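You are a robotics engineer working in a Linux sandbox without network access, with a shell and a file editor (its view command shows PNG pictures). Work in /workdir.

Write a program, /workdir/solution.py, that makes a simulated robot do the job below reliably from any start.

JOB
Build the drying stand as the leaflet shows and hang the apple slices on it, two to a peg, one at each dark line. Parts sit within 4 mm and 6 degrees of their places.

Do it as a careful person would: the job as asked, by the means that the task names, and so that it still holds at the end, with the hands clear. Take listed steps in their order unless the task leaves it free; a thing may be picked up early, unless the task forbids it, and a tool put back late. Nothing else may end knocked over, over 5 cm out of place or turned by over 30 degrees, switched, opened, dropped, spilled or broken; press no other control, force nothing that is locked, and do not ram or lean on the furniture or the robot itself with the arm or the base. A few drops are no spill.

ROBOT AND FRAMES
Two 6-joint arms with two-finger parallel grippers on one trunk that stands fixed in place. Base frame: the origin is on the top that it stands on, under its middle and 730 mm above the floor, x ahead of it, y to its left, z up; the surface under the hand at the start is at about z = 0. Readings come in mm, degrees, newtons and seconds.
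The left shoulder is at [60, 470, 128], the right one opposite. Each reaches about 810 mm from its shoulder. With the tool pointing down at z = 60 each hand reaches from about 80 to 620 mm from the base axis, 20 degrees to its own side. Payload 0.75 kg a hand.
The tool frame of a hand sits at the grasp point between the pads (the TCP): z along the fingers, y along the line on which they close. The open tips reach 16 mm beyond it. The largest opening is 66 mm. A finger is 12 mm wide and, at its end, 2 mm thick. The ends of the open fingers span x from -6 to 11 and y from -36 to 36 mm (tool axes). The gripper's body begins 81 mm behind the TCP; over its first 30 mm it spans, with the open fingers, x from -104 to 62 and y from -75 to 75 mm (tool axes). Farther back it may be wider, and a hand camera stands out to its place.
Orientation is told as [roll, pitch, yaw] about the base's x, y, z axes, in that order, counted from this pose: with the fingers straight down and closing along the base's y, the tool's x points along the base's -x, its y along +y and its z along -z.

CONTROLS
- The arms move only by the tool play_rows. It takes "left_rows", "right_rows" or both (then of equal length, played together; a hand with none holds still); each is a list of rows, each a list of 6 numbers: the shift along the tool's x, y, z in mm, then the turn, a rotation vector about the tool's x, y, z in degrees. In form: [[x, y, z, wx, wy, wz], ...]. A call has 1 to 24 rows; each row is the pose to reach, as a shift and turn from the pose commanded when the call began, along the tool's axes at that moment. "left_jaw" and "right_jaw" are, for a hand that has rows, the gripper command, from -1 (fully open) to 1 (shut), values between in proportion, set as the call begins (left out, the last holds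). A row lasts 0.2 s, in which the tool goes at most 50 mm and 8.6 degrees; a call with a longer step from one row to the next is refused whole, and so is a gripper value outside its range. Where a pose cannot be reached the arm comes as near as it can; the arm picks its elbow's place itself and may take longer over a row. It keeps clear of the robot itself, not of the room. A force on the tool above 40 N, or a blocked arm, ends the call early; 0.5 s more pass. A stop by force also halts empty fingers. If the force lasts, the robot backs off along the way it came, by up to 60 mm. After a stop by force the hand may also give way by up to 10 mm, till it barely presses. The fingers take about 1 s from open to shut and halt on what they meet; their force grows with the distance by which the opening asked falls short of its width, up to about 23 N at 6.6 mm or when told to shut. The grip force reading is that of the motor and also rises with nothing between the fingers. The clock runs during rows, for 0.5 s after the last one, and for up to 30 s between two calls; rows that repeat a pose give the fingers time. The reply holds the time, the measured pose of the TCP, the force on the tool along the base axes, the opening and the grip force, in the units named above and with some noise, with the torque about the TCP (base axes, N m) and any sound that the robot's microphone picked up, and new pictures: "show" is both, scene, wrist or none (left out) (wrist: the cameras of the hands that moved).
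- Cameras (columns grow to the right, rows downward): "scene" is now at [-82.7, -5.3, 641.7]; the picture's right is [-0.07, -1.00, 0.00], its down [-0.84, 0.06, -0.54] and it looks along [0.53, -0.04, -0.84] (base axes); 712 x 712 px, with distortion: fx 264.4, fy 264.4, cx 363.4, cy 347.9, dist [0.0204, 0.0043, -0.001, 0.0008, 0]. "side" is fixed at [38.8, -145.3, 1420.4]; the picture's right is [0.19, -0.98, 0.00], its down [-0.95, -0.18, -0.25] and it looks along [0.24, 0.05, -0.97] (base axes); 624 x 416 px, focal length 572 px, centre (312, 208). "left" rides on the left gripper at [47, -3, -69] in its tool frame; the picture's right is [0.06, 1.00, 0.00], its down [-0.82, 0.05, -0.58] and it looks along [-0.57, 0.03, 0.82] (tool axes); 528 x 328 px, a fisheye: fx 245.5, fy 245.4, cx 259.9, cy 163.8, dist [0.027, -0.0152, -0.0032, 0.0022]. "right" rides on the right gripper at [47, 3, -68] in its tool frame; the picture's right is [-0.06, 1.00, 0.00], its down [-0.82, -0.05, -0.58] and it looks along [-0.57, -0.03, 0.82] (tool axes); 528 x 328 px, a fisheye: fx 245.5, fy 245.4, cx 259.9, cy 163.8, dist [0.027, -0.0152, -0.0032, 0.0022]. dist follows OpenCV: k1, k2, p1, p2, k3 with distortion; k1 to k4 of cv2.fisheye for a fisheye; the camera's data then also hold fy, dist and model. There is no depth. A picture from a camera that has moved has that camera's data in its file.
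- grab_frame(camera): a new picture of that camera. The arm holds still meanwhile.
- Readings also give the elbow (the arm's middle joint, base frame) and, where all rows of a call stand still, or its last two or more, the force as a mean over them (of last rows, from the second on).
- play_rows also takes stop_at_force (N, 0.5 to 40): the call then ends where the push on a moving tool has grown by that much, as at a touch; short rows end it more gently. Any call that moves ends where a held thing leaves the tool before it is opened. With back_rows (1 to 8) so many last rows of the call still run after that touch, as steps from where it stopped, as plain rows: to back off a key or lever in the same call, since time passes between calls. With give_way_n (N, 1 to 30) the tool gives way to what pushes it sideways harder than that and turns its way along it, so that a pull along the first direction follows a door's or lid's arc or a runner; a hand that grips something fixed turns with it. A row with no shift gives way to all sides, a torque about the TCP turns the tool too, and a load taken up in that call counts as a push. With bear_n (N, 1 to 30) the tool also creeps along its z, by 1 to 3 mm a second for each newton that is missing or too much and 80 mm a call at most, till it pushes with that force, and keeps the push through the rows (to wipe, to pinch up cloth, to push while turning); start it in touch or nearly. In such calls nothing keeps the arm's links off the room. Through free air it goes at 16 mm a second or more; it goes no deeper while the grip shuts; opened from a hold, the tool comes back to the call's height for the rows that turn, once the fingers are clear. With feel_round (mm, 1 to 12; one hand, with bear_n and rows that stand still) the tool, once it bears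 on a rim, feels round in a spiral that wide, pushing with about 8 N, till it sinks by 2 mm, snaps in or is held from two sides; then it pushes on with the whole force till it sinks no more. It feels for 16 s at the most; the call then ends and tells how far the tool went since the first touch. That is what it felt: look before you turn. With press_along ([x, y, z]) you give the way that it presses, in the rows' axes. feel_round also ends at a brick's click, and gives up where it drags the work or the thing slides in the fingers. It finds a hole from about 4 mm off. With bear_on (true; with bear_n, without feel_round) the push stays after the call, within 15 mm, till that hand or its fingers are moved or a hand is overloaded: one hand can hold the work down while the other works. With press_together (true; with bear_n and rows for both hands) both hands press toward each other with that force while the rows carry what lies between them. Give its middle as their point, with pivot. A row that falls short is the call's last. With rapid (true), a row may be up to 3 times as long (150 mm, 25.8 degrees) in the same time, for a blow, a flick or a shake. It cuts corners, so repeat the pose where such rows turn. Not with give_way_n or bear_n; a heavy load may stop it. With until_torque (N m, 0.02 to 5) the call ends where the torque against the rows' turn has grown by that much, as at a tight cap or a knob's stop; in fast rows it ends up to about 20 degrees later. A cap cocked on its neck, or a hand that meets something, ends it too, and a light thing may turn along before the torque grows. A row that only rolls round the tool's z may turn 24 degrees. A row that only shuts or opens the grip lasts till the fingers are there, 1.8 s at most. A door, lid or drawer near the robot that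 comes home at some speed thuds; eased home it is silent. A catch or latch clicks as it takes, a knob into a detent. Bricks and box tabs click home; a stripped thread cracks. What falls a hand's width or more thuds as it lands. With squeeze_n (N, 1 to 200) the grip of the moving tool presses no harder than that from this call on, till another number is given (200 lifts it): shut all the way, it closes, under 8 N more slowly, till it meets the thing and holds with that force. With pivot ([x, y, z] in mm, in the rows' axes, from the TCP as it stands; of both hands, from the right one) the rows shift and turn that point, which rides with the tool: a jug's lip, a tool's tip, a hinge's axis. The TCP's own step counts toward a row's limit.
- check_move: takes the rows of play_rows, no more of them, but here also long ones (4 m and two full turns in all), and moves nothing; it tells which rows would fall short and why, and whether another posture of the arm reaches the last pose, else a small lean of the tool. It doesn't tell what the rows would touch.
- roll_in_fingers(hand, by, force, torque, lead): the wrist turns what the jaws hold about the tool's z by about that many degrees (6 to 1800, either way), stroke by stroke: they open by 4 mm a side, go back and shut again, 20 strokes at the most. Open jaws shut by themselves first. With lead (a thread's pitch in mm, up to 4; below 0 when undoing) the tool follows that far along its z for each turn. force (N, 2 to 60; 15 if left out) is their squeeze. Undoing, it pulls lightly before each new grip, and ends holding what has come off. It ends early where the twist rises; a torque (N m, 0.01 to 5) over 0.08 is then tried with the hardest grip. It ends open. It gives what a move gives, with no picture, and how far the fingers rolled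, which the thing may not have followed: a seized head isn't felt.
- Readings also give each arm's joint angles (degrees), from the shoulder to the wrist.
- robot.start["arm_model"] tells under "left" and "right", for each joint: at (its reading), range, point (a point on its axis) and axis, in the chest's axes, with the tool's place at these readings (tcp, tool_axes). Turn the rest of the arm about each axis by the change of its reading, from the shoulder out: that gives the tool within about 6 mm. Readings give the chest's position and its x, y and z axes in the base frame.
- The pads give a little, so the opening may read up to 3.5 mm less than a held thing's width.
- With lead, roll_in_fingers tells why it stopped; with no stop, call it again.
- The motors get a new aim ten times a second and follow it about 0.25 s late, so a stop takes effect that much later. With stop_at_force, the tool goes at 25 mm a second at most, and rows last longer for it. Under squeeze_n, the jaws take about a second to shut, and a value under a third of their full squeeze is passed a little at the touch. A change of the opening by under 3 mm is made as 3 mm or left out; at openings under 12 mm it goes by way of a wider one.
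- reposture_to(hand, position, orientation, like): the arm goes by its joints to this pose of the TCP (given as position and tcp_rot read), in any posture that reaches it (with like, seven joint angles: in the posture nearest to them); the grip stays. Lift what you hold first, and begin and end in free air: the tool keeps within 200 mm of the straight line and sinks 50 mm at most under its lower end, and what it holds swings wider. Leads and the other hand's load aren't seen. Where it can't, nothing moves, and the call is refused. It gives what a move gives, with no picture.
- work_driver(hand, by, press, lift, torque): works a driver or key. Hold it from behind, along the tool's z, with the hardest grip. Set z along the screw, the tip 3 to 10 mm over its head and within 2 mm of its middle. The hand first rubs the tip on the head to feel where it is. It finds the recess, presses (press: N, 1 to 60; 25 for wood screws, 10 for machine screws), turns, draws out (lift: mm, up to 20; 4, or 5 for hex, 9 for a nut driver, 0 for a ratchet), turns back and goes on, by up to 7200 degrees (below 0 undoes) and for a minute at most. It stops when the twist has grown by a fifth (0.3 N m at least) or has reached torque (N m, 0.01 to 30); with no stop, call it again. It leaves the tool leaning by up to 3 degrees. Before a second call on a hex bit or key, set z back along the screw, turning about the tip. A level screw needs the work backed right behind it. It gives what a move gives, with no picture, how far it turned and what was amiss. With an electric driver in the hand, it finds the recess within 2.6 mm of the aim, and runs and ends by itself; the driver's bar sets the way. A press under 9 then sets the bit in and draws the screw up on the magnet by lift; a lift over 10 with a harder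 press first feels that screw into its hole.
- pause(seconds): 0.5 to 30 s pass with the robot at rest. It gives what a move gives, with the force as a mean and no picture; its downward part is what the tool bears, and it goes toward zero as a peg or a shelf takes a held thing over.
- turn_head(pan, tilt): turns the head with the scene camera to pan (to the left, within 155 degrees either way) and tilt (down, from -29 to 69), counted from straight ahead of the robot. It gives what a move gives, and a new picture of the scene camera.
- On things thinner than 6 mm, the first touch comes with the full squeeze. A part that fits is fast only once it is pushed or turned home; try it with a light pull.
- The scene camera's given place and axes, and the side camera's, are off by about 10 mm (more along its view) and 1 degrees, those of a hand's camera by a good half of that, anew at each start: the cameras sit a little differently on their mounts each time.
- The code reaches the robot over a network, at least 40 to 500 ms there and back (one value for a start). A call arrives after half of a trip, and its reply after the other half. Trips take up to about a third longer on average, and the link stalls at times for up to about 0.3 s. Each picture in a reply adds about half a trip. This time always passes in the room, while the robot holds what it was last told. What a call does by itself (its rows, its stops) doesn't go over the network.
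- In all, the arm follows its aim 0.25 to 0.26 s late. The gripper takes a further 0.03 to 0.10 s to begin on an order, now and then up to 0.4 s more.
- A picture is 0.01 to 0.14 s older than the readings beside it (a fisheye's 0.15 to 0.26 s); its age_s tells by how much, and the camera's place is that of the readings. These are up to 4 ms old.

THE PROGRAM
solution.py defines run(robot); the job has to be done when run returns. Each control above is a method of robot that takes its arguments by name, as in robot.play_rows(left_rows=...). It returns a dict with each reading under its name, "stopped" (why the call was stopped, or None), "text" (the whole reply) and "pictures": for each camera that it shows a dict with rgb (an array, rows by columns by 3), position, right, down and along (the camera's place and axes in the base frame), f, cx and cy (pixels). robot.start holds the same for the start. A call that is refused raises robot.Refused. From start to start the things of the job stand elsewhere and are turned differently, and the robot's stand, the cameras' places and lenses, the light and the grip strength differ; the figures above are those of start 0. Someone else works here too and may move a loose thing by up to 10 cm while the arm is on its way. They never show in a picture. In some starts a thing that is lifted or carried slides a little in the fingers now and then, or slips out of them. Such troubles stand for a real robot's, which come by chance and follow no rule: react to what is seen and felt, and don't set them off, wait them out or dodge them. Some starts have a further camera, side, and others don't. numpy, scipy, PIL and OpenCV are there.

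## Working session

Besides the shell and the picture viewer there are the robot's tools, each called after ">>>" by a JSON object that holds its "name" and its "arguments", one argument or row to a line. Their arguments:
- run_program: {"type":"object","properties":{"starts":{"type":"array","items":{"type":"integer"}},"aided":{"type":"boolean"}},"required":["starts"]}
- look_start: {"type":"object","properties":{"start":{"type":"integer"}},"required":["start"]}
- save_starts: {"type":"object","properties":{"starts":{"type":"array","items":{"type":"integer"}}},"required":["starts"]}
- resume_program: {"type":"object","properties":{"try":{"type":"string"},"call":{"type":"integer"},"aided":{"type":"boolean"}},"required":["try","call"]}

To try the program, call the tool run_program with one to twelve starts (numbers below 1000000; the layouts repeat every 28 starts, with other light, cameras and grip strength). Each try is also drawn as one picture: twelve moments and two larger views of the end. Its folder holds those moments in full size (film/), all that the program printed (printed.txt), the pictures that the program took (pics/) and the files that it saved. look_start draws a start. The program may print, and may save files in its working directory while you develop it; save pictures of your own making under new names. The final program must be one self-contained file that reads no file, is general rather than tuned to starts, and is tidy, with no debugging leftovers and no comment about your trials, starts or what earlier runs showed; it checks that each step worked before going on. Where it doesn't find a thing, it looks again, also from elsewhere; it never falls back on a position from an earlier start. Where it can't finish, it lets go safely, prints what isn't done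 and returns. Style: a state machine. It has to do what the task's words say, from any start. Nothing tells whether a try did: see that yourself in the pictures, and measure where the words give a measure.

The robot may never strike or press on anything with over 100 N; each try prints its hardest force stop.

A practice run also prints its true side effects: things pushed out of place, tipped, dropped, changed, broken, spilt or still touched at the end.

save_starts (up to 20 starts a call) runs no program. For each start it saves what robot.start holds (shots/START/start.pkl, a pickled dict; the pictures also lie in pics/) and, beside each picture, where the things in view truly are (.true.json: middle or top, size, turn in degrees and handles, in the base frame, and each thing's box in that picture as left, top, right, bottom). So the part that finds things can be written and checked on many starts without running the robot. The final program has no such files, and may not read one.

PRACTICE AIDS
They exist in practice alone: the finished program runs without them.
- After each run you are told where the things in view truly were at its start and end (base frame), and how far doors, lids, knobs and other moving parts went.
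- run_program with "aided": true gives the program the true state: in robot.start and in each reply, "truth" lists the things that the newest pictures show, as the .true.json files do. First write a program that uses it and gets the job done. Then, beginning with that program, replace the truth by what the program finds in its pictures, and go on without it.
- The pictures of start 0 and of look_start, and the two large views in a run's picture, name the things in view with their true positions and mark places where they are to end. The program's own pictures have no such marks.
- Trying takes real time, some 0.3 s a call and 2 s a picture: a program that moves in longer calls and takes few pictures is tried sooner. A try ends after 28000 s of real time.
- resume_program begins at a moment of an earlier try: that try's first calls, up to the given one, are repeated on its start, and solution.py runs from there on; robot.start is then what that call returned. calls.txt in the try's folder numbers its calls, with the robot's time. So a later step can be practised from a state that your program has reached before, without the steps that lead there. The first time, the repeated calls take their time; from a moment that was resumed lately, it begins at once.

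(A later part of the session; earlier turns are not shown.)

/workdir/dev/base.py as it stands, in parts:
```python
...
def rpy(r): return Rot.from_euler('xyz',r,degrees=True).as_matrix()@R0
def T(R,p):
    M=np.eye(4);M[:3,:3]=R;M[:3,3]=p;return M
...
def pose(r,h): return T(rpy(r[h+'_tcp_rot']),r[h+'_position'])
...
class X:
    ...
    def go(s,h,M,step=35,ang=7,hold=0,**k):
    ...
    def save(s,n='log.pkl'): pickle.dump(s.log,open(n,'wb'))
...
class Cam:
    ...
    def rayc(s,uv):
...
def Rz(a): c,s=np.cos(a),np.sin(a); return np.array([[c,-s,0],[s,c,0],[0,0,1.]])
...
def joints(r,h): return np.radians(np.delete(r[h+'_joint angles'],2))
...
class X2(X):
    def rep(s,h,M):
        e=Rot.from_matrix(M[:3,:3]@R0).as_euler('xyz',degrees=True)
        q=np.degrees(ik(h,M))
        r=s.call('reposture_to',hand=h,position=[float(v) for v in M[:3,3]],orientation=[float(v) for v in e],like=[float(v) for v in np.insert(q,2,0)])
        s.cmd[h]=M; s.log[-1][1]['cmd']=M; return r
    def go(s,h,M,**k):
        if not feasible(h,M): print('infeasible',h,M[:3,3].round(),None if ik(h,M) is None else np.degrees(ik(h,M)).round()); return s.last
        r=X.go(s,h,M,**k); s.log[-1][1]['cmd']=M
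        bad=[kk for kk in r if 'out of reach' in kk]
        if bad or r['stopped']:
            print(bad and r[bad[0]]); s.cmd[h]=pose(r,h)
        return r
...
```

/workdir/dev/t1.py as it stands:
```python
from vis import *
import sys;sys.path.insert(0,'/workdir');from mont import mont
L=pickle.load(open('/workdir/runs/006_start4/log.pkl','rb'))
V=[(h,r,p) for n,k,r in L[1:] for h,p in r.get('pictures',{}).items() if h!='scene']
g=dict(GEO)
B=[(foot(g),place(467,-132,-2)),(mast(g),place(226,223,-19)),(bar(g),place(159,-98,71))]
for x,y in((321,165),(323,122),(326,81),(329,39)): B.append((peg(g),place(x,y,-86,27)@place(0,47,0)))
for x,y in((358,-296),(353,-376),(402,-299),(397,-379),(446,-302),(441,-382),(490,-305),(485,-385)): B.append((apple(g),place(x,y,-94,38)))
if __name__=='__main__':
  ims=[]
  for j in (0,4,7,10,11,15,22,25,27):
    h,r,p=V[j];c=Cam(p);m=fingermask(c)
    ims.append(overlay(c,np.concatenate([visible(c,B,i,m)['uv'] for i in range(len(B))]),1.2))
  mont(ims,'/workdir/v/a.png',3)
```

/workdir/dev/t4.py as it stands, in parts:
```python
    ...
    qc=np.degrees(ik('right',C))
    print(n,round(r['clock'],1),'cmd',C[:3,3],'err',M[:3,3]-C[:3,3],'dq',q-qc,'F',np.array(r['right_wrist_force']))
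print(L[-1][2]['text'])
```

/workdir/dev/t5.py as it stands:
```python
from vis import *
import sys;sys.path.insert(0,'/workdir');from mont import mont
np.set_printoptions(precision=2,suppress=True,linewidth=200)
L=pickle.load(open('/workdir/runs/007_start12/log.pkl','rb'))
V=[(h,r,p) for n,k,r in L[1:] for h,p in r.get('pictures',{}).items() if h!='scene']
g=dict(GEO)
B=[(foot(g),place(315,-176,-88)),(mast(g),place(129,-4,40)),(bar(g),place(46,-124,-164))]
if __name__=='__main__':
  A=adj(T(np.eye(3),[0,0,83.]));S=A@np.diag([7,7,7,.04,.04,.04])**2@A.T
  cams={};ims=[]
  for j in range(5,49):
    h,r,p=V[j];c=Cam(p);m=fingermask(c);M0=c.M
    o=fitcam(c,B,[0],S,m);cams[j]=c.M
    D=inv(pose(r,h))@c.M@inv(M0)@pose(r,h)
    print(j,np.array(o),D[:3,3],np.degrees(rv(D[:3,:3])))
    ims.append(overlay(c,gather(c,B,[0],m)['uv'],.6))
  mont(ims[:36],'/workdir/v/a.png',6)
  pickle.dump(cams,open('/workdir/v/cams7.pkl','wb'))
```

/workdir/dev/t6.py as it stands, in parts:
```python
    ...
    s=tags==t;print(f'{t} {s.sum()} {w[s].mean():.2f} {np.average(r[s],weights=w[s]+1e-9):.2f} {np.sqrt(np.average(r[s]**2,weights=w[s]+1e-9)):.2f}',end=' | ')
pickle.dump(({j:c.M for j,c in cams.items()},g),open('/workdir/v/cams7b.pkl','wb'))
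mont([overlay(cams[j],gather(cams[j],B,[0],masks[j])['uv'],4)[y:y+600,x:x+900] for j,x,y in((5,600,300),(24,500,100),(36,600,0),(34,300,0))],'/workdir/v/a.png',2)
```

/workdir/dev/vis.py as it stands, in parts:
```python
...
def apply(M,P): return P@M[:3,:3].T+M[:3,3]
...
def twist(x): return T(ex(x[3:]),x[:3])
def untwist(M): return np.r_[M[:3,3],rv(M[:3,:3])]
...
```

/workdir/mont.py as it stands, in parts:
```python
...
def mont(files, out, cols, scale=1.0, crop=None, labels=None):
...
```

View /workdir/v/a.png

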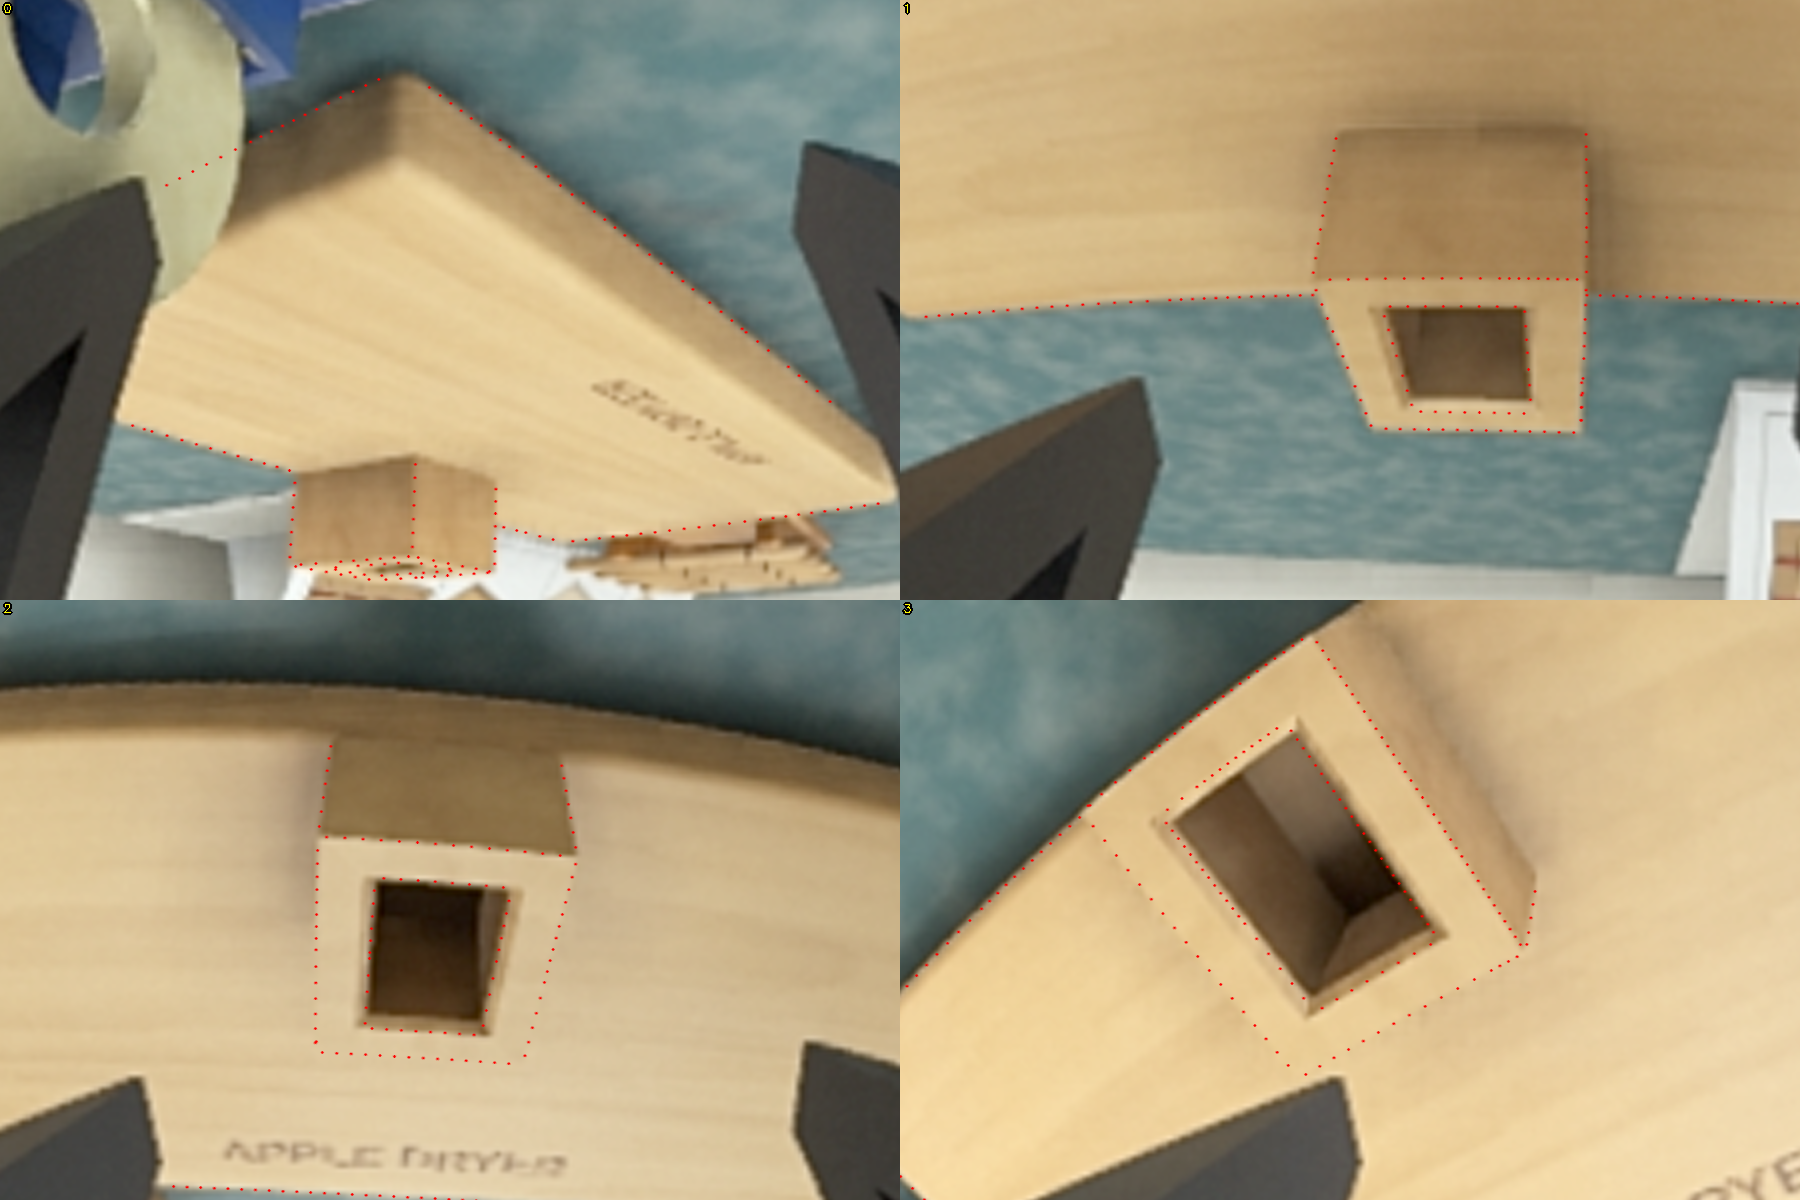

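```bash
cd /workdir/dev; cat > t7.py <<'E'
from t5 import *
from scipy.optimize import least_squares
D,g=pickle.load(open('/workdir/v/cams7b.pkl','rb'))
def frames(h,q,G=(300,59.55,300,199.8,128.)):
    sg=1 if h=='right' else -1
    p=np.array([60,-470.*sg,G[4]]);R=Rz(sg*q[0]);ax=[np.array([0,0,sg*1.]),R[:,1]];R=R@Ry(q[1]);P=[p,p]
    e=p+R@[G[1],0,G[0]];ax.append(R[:,1]);R=R@Ry(q[2]-np.pi/2);P.append(e)
    w=e+R@[G[2],0,0];ax.append(sg*R[:,0]);R=R@Rx(sg*q[3]);ax.append(R[:,1]);R=R@Ry(q[4]);ax.append(sg*R[:,0]);R=R@Rx(sg*q[5]);P+=[w,w,w]
    return np.array(P),np.array(ax),T(R@TOOL,w+R[:,0]*G[3])
def torque(h,q):
    P,ax,M=frames(h,q);t=np.zeros(6)
    for first,m,c in((1,.8,P[1]*.3+P[2]*.7),(2,.75,(P[2]+P[3])/2),(4,.9,apply(M,np.array([-10,0,-110.])))):
        for j in range(6 if first==4 else first+1): t[j]+=ax[j]@np.cross(c-P[j],[0,0,-9.81*m])/1000
    return t
if __name__=='__main__':
  js=list(D);h='right';Q=[ik(h,pose(V[j][1],h),joints(V[j][1],h)) for j in js]
  Q=[joints(V[j][1],h) for j in js]
  Ms=[pose(V[j][1],h) for j in js];C0=inv(Ms[0])@Cam(V[js[0]][2]).M;TQ=np.array([torque(h,q) for q in Q])
  print('fk check',np.abs([untwist(inv(fk(h,q))@M) for q,M in zip(Q,Ms)]).max(0))
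  print(TQ.min(0),TQ.max(0))
  def res(x,use,full=False):
    o=[]
    for q,M,j,t in zip(Q,Ms,js,TQ):
        dq=x[:6]+x[6:12]*t+x[12:18]*np.tanh(t/.1)+x[18:24]*np.sin(q)+x[24:30]*np.cos(q)
        P=twist(np.r_[x[36:39],np.radians(x[39:42])])@M@inv(fk(h,q))@fk(h,q+np.radians(dq))@C0@twist(np.r_[x[30:33],np.radians(x[33:36])])
        A=T(np.eye(3),[0,0,200.]);e=untwist(inv(P@A)@D[j]@A);o.append(np.r_[e[:3],np.degrees(e[3:])])
    o=np.array(o)
    if full: return o
    return np.r_[(o/[.3,.3,.5,.15,.15,.1]).ravel(),x/use]
  for name,s in(('off',[2,1e-4,1e-4,1e-4,1e-4]),('off+sag',[2,2,1e-4,1e-4,1e-4]),('off+sag+play',[2,2,1,1e-4,1e-4]),('off+sag+sin',[2,2,1e-4,1,1]),('all',[2,2,1,1,1])):
   for tilt in(1e-4,1):
    use=np.r_[np.repeat(s,6),[5]*3,[2]*3,1,1,1e-4+2*(tilt==1),tilt,tilt,.5]
    x=least_squares(res,np.zeros(42),args=(use,),x_scale=use).x;o=res(x,use,True)
    print(name,tilt,'rms',o.std(0));print(x.reshape(-1,6)[np.abs(x.reshape(-1,6)).max(1)>.005])
E
python t7.py
```

```text
fk check [0.46 0.52 0.63 0.   0.   0.  ]
[ 0.   -0.87  3.36 -0.46 -0.36 -0.01] [0.   8.83 4.03 0.47 0.36 0.  ]
off 0.0001 rms [0.29 0.54 1.02 0.14 0.15 0.13]
[[-0.55  0.04 -0.11 -0.47  1.39 -1.78]
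 [-4.23  3.47 -2.31  0.34  0.73 -0.99]
 [ 0.09  0.87 -0.    0.    0.    0.37]]
off 1 rms [0.26 0.53 0.95 0.08 0.1  0.07]
[[-0.37 -0.29 -0.3  -0.58  1.57 -1.75]
 [-4.01  3.6  -2.45  0.32  0.62 -1.07]
 [ 0.01  0.83 -0.85 -0.1   0.5   0.21]]
off+sag 0.0001 rms [0.29 0.53 1.04 0.14 0.14 0.12]
[[-0.54  0.08 -0.1  -0.47  1.46 -1.78]
 [ 0.   -0.   -0.02  0.19  0.12 -0.02]
 [-4.24  3.28 -2.07  0.32  0.72 -0.99]
 [ 0.09  0.79  0.    0.    0.    0.37]]
off+sag 1 rms [0.28 0.53 0.88 0.09 0.1  0.08]
[[-0.28 -0.35 -0.21 -0.6   1.61 -1.77]
 [ 0.   -0.02 -0.06 -0.34  0.11  0.07]
 [-4.07  3.63 -2.58  0.3   0.63 -1.07]
 [ 0.01  0.38 -2.38 -0.27  0.68  0.09]]
off+sag+play 0.0001 rms [0.29 0.5  1.01 0.14 0.15 0.12]
[[-0.52  0.08 -0.15 -0.48  1.47 -1.77]
 [-0.   -0.01 -0.01  0.58 -0.22 -0.1 ]
 [ 0.    0.06 -0.04 -0.11  0.08 -0.24]
 [-4.22  3.25 -2.07  0.32  0.73 -0.98]
 [ 0.1   0.67 -0.    0.    0.    0.36]]
off+sag+play 1 rms [0.29 0.48 0.83 0.09 0.11 0.07]
[[-0.25 -0.44  0.29 -0.65  1.63 -1.75]
 [-0.   -0.04 -0.21 -0.38 -0.05 -0.12]
 [-0.    0.18  0.07 -0.03  0.03 -0.31]
 [-4.06  4.04 -3.13  0.33  0.63 -1.05]
 [-0.02  0.55 -2.96 -0.24  0.7   0.09]]
off+sag+sin 0.0001 rms [0.24 0.52 0.59 0.13 0.14 0.11]
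[[ 0.31  0.48 -0.83 -1.37  1.09 -1.68]
 [ 0.   -0.01  0.09 -0.13 -0.26 -0.53]
 [-0.92 -0.11  0.14 -0.03  0.15 -0.  ]
 [-0.03  0.06 -0.16  0.99 -0.26 -0.07]
 [-3.79  4.23 -3.44  0.36  0.66 -0.98]
 [ 0.29 -1.22  0.    0.    0.    0.29]]
off+sag+sin 1 rms [0.22 0.49 0.52 0.09 0.1  0.08]
[[ 0.38  0.09 -1.13 -1.04  1.45 -1.67]
 [-0.    0.02  0.12 -0.18 -0.17 -0.29]
 [-0.78 -0.24  0.24  0.12 -0.17  0.02]
 [ 0.01 -0.1  -0.28  0.51 -0.38 -0.09]
 [-3.68  4.02 -2.97  0.32  0.59 -1.04]
 [ 0.18 -1.27 -0.22 -0.19  0.55  0.06]]
all 0.0001 rms [0.25 0.49 0.57 0.13 0.14 0.11]
[[ 0.32  0.51 -0.33 -1.39  0.89 -1.67]
 [ 0.   -0.05  0.03 -0.1  -0.5  -0.38]
 [-0.    0.18 -0.08 -0.02  0.05 -0.96]
 [-0.9   0.05 -0.08 -0.04  0.35 -0.02]
 [-0.04  0.05 -0.1   0.99 -0.17 -0.06]
 [-3.81  4.2  -3.42  0.36  0.66 -0.97]
 [ 0.3  -1.28  0.    0.    0.    0.29]]
all 1 rms [0.23 0.46 0.47 0.09 0.1  0.08]
[[ 0.33  0.14 -0.35 -1.04  1.17 -1.66]
 [-0.   -0.05  0.   -0.6  -0.32 -0.25]
 [ 0.    0.25 -0.09  0.03  0.02 -0.62]
 [-0.72  0.04 -0.04 -0.02  0.11  0.01]
 [ 0.06 -0.06 -0.17  0.47 -0.24 -0.09]
 [-3.69  4.2  -3.27  0.34  0.59 -1.03]
 [ 0.18 -1.2  -0.51 -0.17  0.57  0.06]]
```

```bash
cd /workdir/dev; cat > t8.py <<'E'
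from t1 import *
for j in range(32,len(V)): print(j,V[j][0],V[j][1][V[j][0]+'_grip_width'],V[j][1][V[j][0]+'_position'],V[j][1][V[j][0]+'_tcp_rot'])
ims=[(255*(V[j][2]['rgb'][...,::-1]/255.)**.5).astype(np.uint8) for j in range(32,len(V))]
mont(ims[:6],'/workdir/v/a.png',2,1.8)
E
python t8.py
```

```text
32 left 33.0 [398.2, 449.5, 272.9] [0.0, -18.7, 0.1]
33 left 13.0 [397.9, 449.6, 273.0] [0.0, -18.6, 0.1]
34 left 0.0 [398.7, 449.6, 273.3] [0.0, -18.9, 0.1]
35 left 66.0 [398.0, 449.8, 273.3] [0.0, -18.6, 0.1]
```

View /workdir/v/a.png

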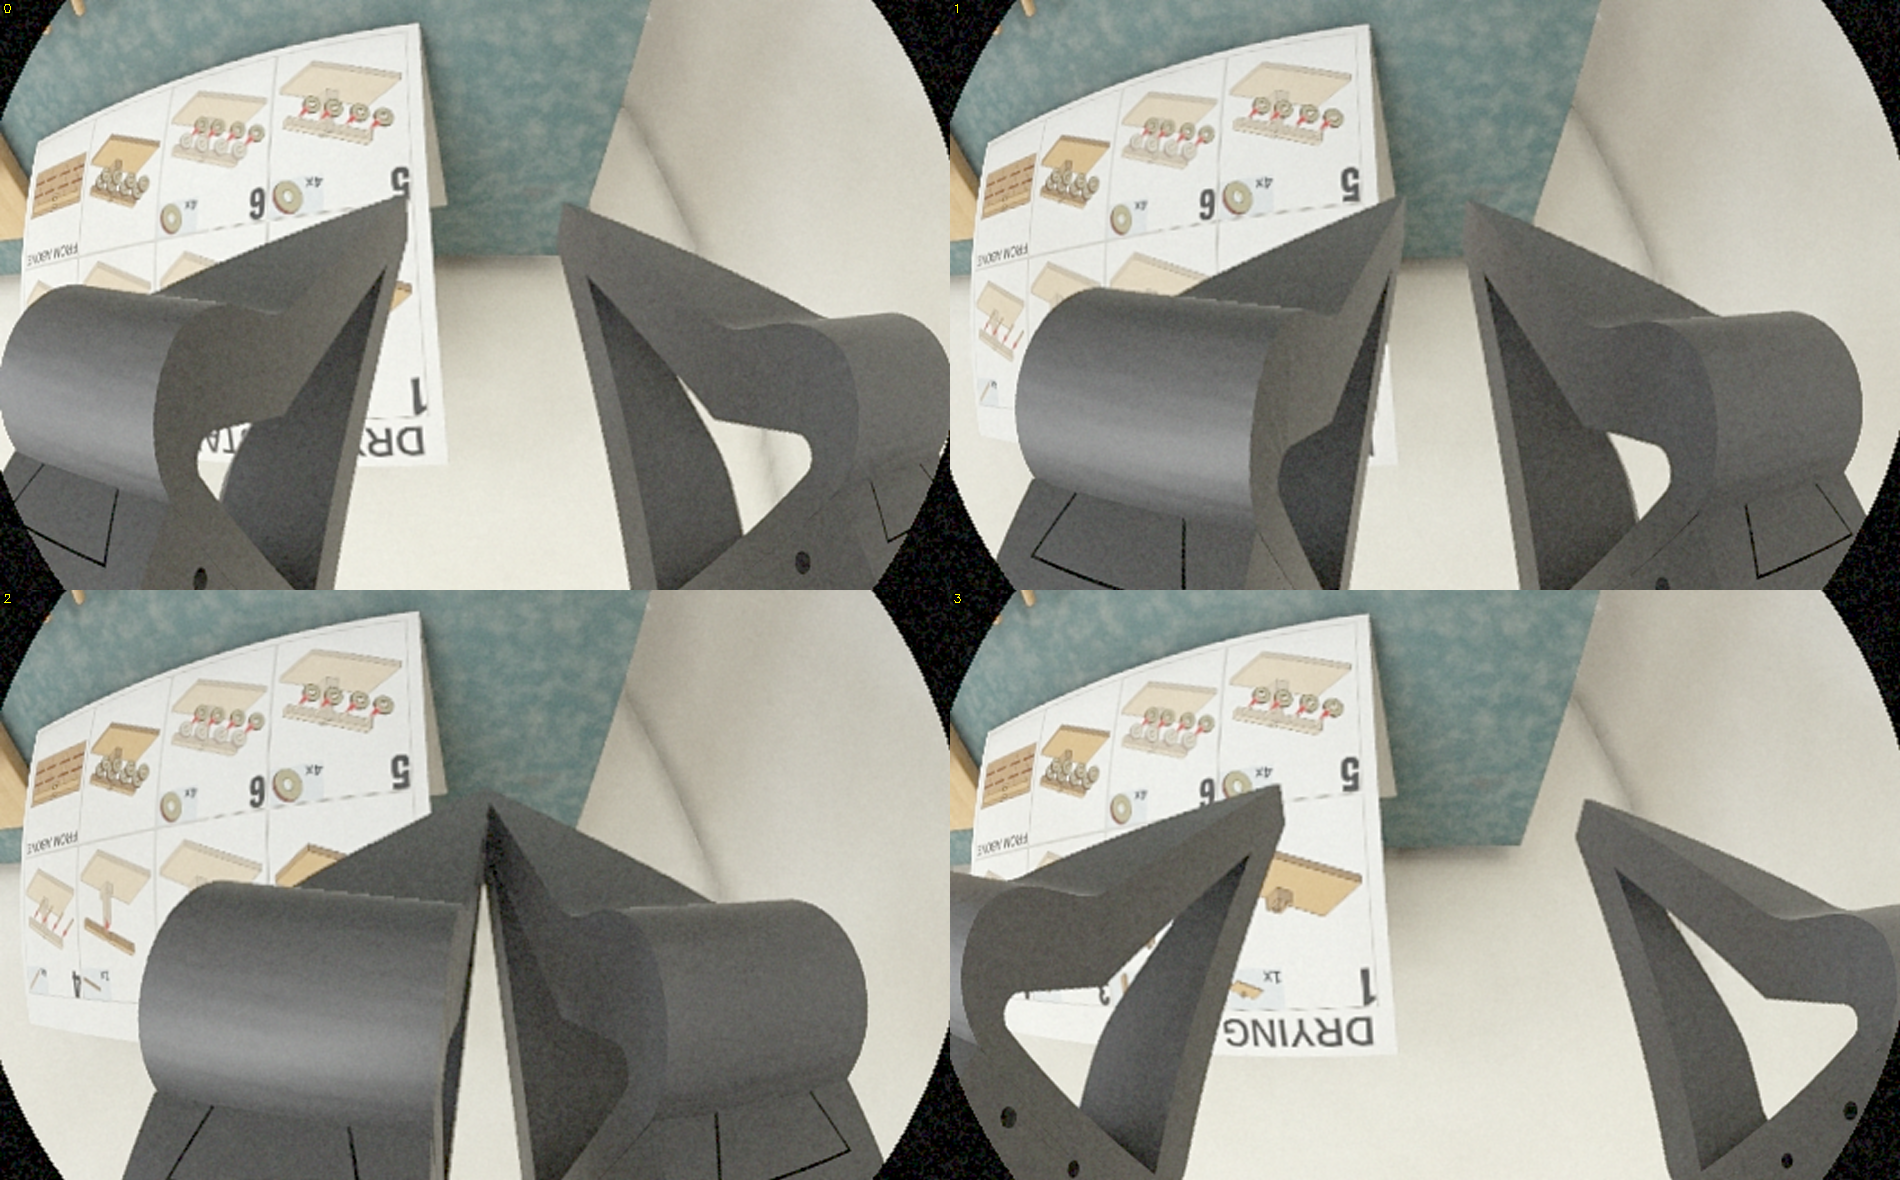

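```bash
cd /workdir/dev; cat > t9.py <<'E'
from t1 import *
from scipy.optimize import least_squares
np.set_printoptions(precision=2,suppress=True,linewidth=200)
h='left';c=Cam(V[35][2]);C0=inv(pose(V[35][1],h))@c.M;print(C0)
obs={'A':[(66,-1,330,195),(66,1,635,209),(33,-1,405,195),(33,1,562,202),(13,1,518,200)],
'B':[(66,-1,333,233),(66,1,626,247),(33,-1,406,238),(33,1,557,247),(13,1,513,246)],
'W1':[(66,-1,297,265),(66,1,666,277),(33,-1,385,265),(33,1,588,276),(13,1,535,275)],
'W2':[(66,-1,152,398),(66,1,816,408),(33,-1,285,416),(33,1,714,418),(13,1,634,426),(13,-1,386,423)],
'W3':[(66,-1,62,400),(66,1,898,415),(33,-1,210,428),(33,1,800,433),(13,1,708,446)],
'W4':[(66,-1,206,583),(66,1,751,580)],
'K':[(66,-1,150,305),(66,1,822,326),(33,-1,278,315),(33,1,718,328),(13,1,645,328)],
'Bump':[(66,-1,70,296),(66,1,880,320),(33,-1,218,305),(33,1,780,323),(13,1,702,322),(13,-1,352,308),(0,1,635,317),(0,-1,462,315)],
'BumpO':[(33,-1,72,285),(33,1,892,313),(13,1,838,311),(13,-1,152,287),(0,1,792,310),(0,-1,222,291)],
'Bump2':[(66,-1,12,380),(66,1,945,385),(33,-1,155,425),(33,1,858,410),(13,1,766,445),(13,-1,300,445)],
}
names=list(obs)
def res(x):
    M=inv(C0@twist(np.r_[x[:3],np.radians(x[3:6])]));o=[x[:3]/4,x[3:6]/1]
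    for i,n in enumerate(names):
        p=x[6+3*i:9+3*i]
        for w,s,u,v in obs[n]: o.append((c.pix(apply(M,np.array([p[0],s*(w/2+p[1]),p[2]])))-np.array([u,v])/1.8)/(1.5 if 'Bump' not in n else 6))
    o.append([(x[6]+x[9])/.2,(x[8]-16)/.2,(x[11]-16)/.2])
    return np.concatenate(o)
x=least_squares(res,np.r_[np.zeros(6),np.tile([0,0,-10.],len(names))]);print(x.cost,x.x[:6])
for i,n in enumerate(names): print(n,x.x[6+3*i:9+3*i])
M=C0@twist(np.r_[x.x[:3],np.radians(x.x[3:6])])
def tri(pts):
    N=[];b=[]
    for w,s,a,bb in pts:
        n=np.cross(M[:3,:3]@c.rayc(np.array(a)/1.8),M[:3,:3]@c.rayc(np.array(bb)/1.8));n/=np.linalg.norm(n);d=n@M[:3,3]-n[1]*s*w/2
        N.append(n*[1,s,1]);b.append(d)
    N=np.array(N);b=np.array(b)
    for z in(16,0,-20,-40,-60): print(z,np.linalg.lstsq(N[:,:2],b-N[:,2]*z,rcond=None)[0],end='; ')
    print()
tri([(66,-1,(333,233),(235,588)),(66,1,(626,247),(718,588)),(33,-1,(406,238),(330,588)),(33,1,(557,247),(631,588)),(13,1,(513,246),(571,588))])
tri([(66,-1,(322,196),(80,283)),(66,1,(643,211),(900,318)),(33,-1,(398,196),(152,293)),(33,1,(570,203),(822,318)),(0,-1,(480,201),(277,297)),(0,1,(495,201),(716,313))])
E
python t9.py
```

```text
[[  0.06  -0.82  -0.58  46.8 ]
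 [  1.     0.05   0.03  -3.28]
 [  0.    -0.58   0.82 -68.19]
 [  0.     0.     0.     1.  ]]
16.304168994576646 [-3.14  4.93  1.68 -0.56  0.08  0.58]
A [ 5.16  0.22 16.01]
B [-5.15  0.44 16.  ]
W1 [-0.73  2.08 -3.02]
W2 [  8.17   5.53 -44.21]
W3 [ 16.78   6.79 -53.05]
W4 [-16.07   4.57 -56.63]
K [ 14.75   7.07 -36.68]
Bump [ 23.11   6.22 -46.12]
BumpO [ 23.58  23.56 -45.09]
Bump2 [ 22.06   7.42 -56.43]
16 [-3.41 -0.21]; 0 [-9.59  1.58]; -20 [-17.31   3.81]; -40 [-25.04   6.05]; -60 [-32.76   8.29]; 
16 [ 5.79 -0.92]; 0 [9.12 6.17]; -20 [13.29 15.04]; -40 [17.46 23.91]; -60 [21.63 32.78]; 
```

```bash
cd /workdir/dev; cat > lay.py <<'E'
import json,glob,numpy as np
def layout(n):
    D={}
    for f in sorted(glob.glob(f'/workdir/shots/{n}/pics/*.true.json')):
        for t in json.load(open(f))['things']:
            L=D.setdefault(t['name'],[])
            if all(np.linalg.norm(np.subtract(t['centre'],u['centre']))>3 for u in L): L.append(t)
    return D
if __name__=='__main__':
  for n in range(28):
    D=layout(n);f=D['drying stand foot'][0];a=np.radians(f['yaw']);R=np.array([[np.cos(a),-np.sin(a)],[np.sin(a),np.cos(a)]])
    far=[np.linalg.norm(f['centre'][:2]+R@[x,-80]-[60,-470]) for x in(-125,-45,45,125)];far2=[np.linalg.norm(f['centre'][:2]+R@[x,30]-[60,-470]) for x in(-125,125)]
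    s=lambda k:' '.join('%4d,%4d,%4d'%(*t['centre'][:2],t['yaw']) for t in D.get(k,[])[:1]).ljust(14)
    print('%2d'%n,'F',s('drying stand foot'),'M',s('forked mast'),'B',s('cross bar'),'rest',s('peg rest'),'rack',s([k for k in D if 'rack' in k or 'slice r' in k or 'holder' in k][0]) if any('rack' in k for k in D) else '', 'L',*[s(k) for k in D if 'leaf' in k or 'instr' in k],np.round(far),np.round(far2))
  print(D.keys())
E
python lay.py
```

```text
 0 F  497,-120, 180 M  362, 287, 162 B  190, -94,  88 rest  312,  86,-101 rack  L [708. 646. 582. 531.] [647. 447.]
 1 F  461,-122, -97 M  141,  21, 158 B  267,-101, 112 rest  408, 163,-116 rack  L [588. 519. 445. 385.] [647. 470.]
 2 F  476,-133,-176 M  125, -63, -44 B  111,-272, -39 rest  303, 130,-123 rack  L [684. 619. 552. 498.] [628. 418.]
 3 F  479,-190,   3 M  261,  34, 120 B  120,-219,  82 rest  347, 202, -80 rack  L [356. 427. 510. 586.] [422. 628.]
 4 F  467,-132,  -2 M  226, 223, -19 B  159, -98,  71 rest  315, 101, -86 rack  L [383. 443. 517. 587.] [468. 645.]
 5 F  413,-188,-179 M  309,  42, -89 B  175,-134, -75 rest  340, 187, -55 rack  L [600. 537. 474. 425.] [542. 339.]
 6 F  444,-126, -84 M  198, -37, 137 B  276,-271,  85 rest  398, 190,-105 rack  L [544. 484. 424. 381.] [619. 482.]
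 7 F  392,-165, 166 M  260, 261,  73 B  138,-165, -90 rest  389,  90,-113 rack  L [590. 542. 500. 473.] [509. 368.]
 8 F  533,-207,-167 M  202, -94, 135 B  298,-125, -93 rest  383, 194, -94 rack  L [685. 610. 528. 457.] [656. 413.]
 9 F  455,-136, -95 M  277, 116, -81 B  151, -53, -85 rest  463, 154,-107 rack  L [568. 501. 430. 374.] [631. 463.]
10 F  441, -90, -94 M  305, 167,   2 B  222, -65,  98 rest                rack  408,-422, -99 L [597. 527. 453. 392.] [655. 475.]
11 F  423,-174, 179 M  172, 107, -65 B  112,-122, -87 rest  317, 128, -89 rack  L [616. 555. 494. 448.] [554. 358.]
12 F  315,-176, -88 M  129,  -4,  40 B   46,-124,-164 rest  349, 108, -96 rack  L [450. 378. 303. 245.] [505. 336.]
13 F  353,-129,  86 M  253, 102, 168 B  111,   2,  99 rest                rack  360,-483, -58 L [421. 470. 535. 598.] [335. 541.]
14 F  397,-158, 104 M  170, 111,   3 B  208,-209,-102 rest  401, 138, -75 rack  L [492. 514. 551. 594.] [385. 509.]
15 F  552,-181,-173 M  230,-189,-164 B  305,  21,-174 rest  417, 167,-118 rack  L [717. 646. 568. 503.] [678. 445.]
16 F  342, -53,   0 M   53, 269,  83 B   -6, 131, 161 rest                rack  L  484, 383, -97 [372. 412. 470. 528.] [474. 605.]
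17 F  363,-134, -96 M  438, 259, -89 B  166, -81, 101 rest                rack  L  578, 119, -90 [525. 451. 371. 304.] [573. 382.]
18 F  460,-133, -90 M  212,-168, -37 B  316,-181, -83 rest  384, 167, -91 rack  L [562. 498. 433. 384.] [631. 479.]
19 F  528,-124,  -2 M  347, 283,-116 B  187,-255, 121 rest  340, 104,-122 rack  L [435. 498. 575. 646.] [513. 701.]
20 F  392,-114,  96 M  154,-118, 151 B  238,-103, -93 rest                rack  443,-411, -65 L [488. 525. 577. 631.] [389. 558.]
21 F  441,-151, -87 M  298,   8, -78 B  205,-149,  98 rest  453, 131, -77 rack  L [529. 468. 406. 362.] [602. 461.]
22 F  434,-222,   8 M  269, 158,  43 B  398, -48,-177 rest  462, 119, -83 rack  L [302. 377. 464. 542.] [358. 575.]
23 F  403,-136,  87 M  206, -50,  20 B  234,-449,  89 rest  387, 158, -87 rack  L [464. 508. 567. 625.] [372. 560.]
24 F  429,-169, 174 M   56,-130, -70 B  157, -94, -94 rest  271, 190, -60 rack  L [622. 565. 509. 468.] [554. 373.]
25 F  568,-225,-171 M  461, -71,-177 B  215, -85, -80 rest  393, 158, -73 rack  L [708. 633. 551. 481.] [678. 436.]
26 F  558,-209,-163 M  260,  55, -59 B  348, 112,  84 rest  455, 115, -87 rack  L [702. 625. 540. 465.] [682. 434.]
27 F  307, -44, -90 M   56, 111, 135 B  111, -81,-105 rest                rack  301,-387, -75 L [576. 500. 416. 344.] [617. 409.]
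dict_keys(['drying stand foot', 'forked mast', 'cross bar', 'drying peg', 'cored apple slice', 'slice rack'])
```

```bash
cd /workdir; cat > solution.py <<'E'
import sys,os
sys.path.insert(0,'/workdir/dev')
from base import *
def run(robot):
    x=X2(robot);h='right'
    x.rep('left',T(rpy([0,0,0]),[330,420,260]))
    a=np.radians(-88);c=np.array([315,-176])+Rz(a)[:2,:2]@[0,55]
    R=rpy([0,0,2])
    def p(r,n): print(n,r['right_position'],r['right_wrist_force'],r['right_grip_width'],r['stopped'],[(t['centre'],t['yaw'],t['tilt']) for t in r.get('truth',[]) if 'foot' in t['name']])
    x.rep(h,T(R,[*c,200]))
    for j in(.3,.62,.75,-1): x.go(h,T(R,[*c,200]),hold=5,right_jaw=j,show='wrist')
    p(x.go(h,T(R,[*c,110]),hold=3,show='wrist'),'over')
    p(x.go(h,T(R,[*c,58]),step=10,hold=3,show='wrist'),'down')
    p(x.go(h,T(R,[*c,58]),hold=8,right_jaw=1,show='wrist'),'shut')
    for d in range(10,91,10): p(x.go(h,T(R,[c[0]+d,c[1],58]),step=5,hold=2,show='wrist' if d%30==0 else 'none'),d)
    for d in range(10,61,10): p(x.go(h,T(R,[c[0]+85,c[1],58+d]),step=5,hold=2,show='wrist' if d%30==0 else 'none'),d)
    p(x.go(h,T(R,[c[0]+85,c[1],58]),step=5,hold=2,show='wrist'),'back')
    x.go(h,T(R,[c[0]+85,c[1],58]),hold=6,right_jaw=-1)
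    x.go(h,T(R,[c[0]+85,c[1],200]))
    x.save()
E
```

```text
(no output)
```

>>> {"name": "run_program", "arguments": {
  "starts": [12],
  "aided": true
}}

```text
start 12: the program ran to its end; ended at 46 s after 27 calls; force stops 0; side effects: none; picture: runs/008_start12/film.png
truly, at the start (base frame, mm): drying stand foot middle [315.0, -176.0, 29.0], turned -88.0 degrees; forked mast middle [129.0, -4.0, 73.0], turned 40.0 degrees; cross bar middle [46.0, -124.0, 15.0], turned -164.0 degrees; drying peg middle [366.0, 171.0, 27.0], turned -96.0 degrees; cored apple slice middle [232.0, -400.0, 38.0], turned -105.0 degrees; cored apple slice middle [212.0, -477.0, 38.0], turned -105.0 degrees; drying peg middle [361.0, 127.0, 27.0], turned -96.0 degrees; cored apple slice middle [275.0, -411.0, 38.0], turned -105.0 degrees; cored apple slice middle [254.0, -488.0, 38.0], turned -105.0 degrees; drying peg middle [357.0, 87.0, 27.0], turned -96.0 degrees; cored apple slice middle [317.0, -423.0, 38.0], turned -105.0 degrees; cored apple slice middle [296.0, -500.0, 38.0], turned -105.0 degrees; drying peg middle [353.0, 45.0, 27.0], turned -96.0 degrees; cored apple slice middle [360.0, -434.0, 38.0], turned -105.0 degrees; cored apple slice middle [339.0, -511.0, 38.0], turned -105.0 degrees; peg rest middle [349.0, 108.0, 14.0], turned -96.0 degrees
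truly, at the end (base frame, mm): drying stand foot middle [398.0, -184.0, 29.0], turned -85.0 degrees; forked mast middle [129.0, -4.0, 73.0], turned 40.0 degrees; cross bar middle [46.0, -124.0, 15.0], turned -164.0 degrees; drying peg middle [366.0, 171.0, 27.0], turned -96.0 degrees; cored apple slice middle [232.0, -400.0, 38.0], turned -105.0 degrees; cored apple slice middle [212.0, -477.0, 38.0], turned -105.0 degrees; drying peg middle [361.0, 127.0, 27.0], turned -96.0 degrees; cored apple slice middle [275.0, -411.0, 38.0], turned -105.0 degrees; cored apple slice middle [254.0, -488.0, 38.0], turned -105.0 degrees; drying peg middle [357.0, 87.0, 27.0], turned -96.0 degrees; cored apple slice middle [317.0, -423.0, 38.0], turned -105.0 degrees; cored apple slice middle [296.0, -500.0, 38.0], turned -105.0 degrees; drying peg middle [353.0, 45.0, 27.0], turned -96.0 degrees; cored apple slice middle [360.0, -434.0, 38.0], turned -105.0 degrees; cored apple slice middle [339.0, -511.0, 38.0], turned -105.0 degrees; leaflet middle [560.0, 117.0, 133.0], turned -86.0 degrees
over [369.4, -175.2, 106.9] [1.0, -0.1, 3.0] 65.8 None [([315.0, -176.0, 29.0], -88.0, 0)]
down [369.5, -175.6, 54.5] [0.5, 0.2, 1.9] 65.8 None [([315.0, -176.0, 29.0], -88.0, 0)]
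shut [367.0, -172.4, 54.0] [1.8, 4.9, 5.8] 45.2 None [([314.0, -178.0, 29.0], -88.0, 0)]
10 [367.2, -172.4, 53.9] [-11.0, -6.6, 6.2] 45.2 None [([314.0, -178.0, 29.0], -88.0, 0)]
20 [372.9, -170.6, 52.5] [-13.9, -7.2, 6.6] 45.1 None [([319.0, -177.0, 29.0], -87.0, 0)]
30 [381.7, -168.3, 50.9] [-11.7, -3.6, 1.6] 44.9 None [([326.0, -176.0, 29.0], -86.0, 0)]
40 [391.0, -166.8, 49.6] [-11.9, -2.8, 3.0] 44.7 None [([335.0, -176.0, 29.0], -84.0, 0)]
50 [402.1, -166.3, 48.6] [-11.0, -3.0, 1.4] 44.7 None [([345.0, -176.0, 29.0], -84.0, 0)]
60 [412.0, -166.8, 47.9] [-11.1, -4.7, -0.2] 44.7 None [([354.0, -177.0, 29.0], -83.0, 0)]
70 [422.7, -166.3, 47.4] [-11.8, -4.4, 0.5] 44.7 None [([364.0, -177.0, 29.0], -83.0, 0)]
80 [433.0, -166.5, 46.8] [-11.8, -5.0, 0.4] 44.7 None [([374.0, -177.0, 29.0], -83.0, 0)]
90 [442.7, -166.2, 46.0] [-12.1, -5.2, -0.1] 44.7 None [([383.0, -177.0, 29.0], -82.0, 0)]
10 [443.2, -167.9, 46.5] [-0.7, 2.0, -6.9] 44.7 None [([384.0, -178.0, 29.0], -83.0, 0)]
20 [443.9, -172.7, 50.2] [-2.1, 0.6, -9.5] 44.7 None [([384.0, -183.0, 32.0], -83.0, 1)]
30 [443.9, -173.2, 56.0] [-0.2, 2.2, -10.9] 44.7 None [([385.0, -184.0, 36.0], -83.0, 3)]
40 [444.5, -174.4, 65.4] [-0.2, 2.0, -10.3] 44.5 None [([386.0, -185.0, 42.0], -83.0, 6)]
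50 [446.8, -174.7, 75.6] [0.5, 1.3, -10.7] 44.5 None [([389.0, -185.0, 49.0], -84.0, 10)]
60 [447.3, -175.1, 84.5] [1.3, 1.6, -10.9] 44.5 None [([391.0, -186.0, 54.0], -84.0, 14)]
back [457.3, -177.4, 52.2] [3.0, 0.1, -1.1] 44.7 None [([398.0, -185.0, 32.0], -86.0, 2)]
```

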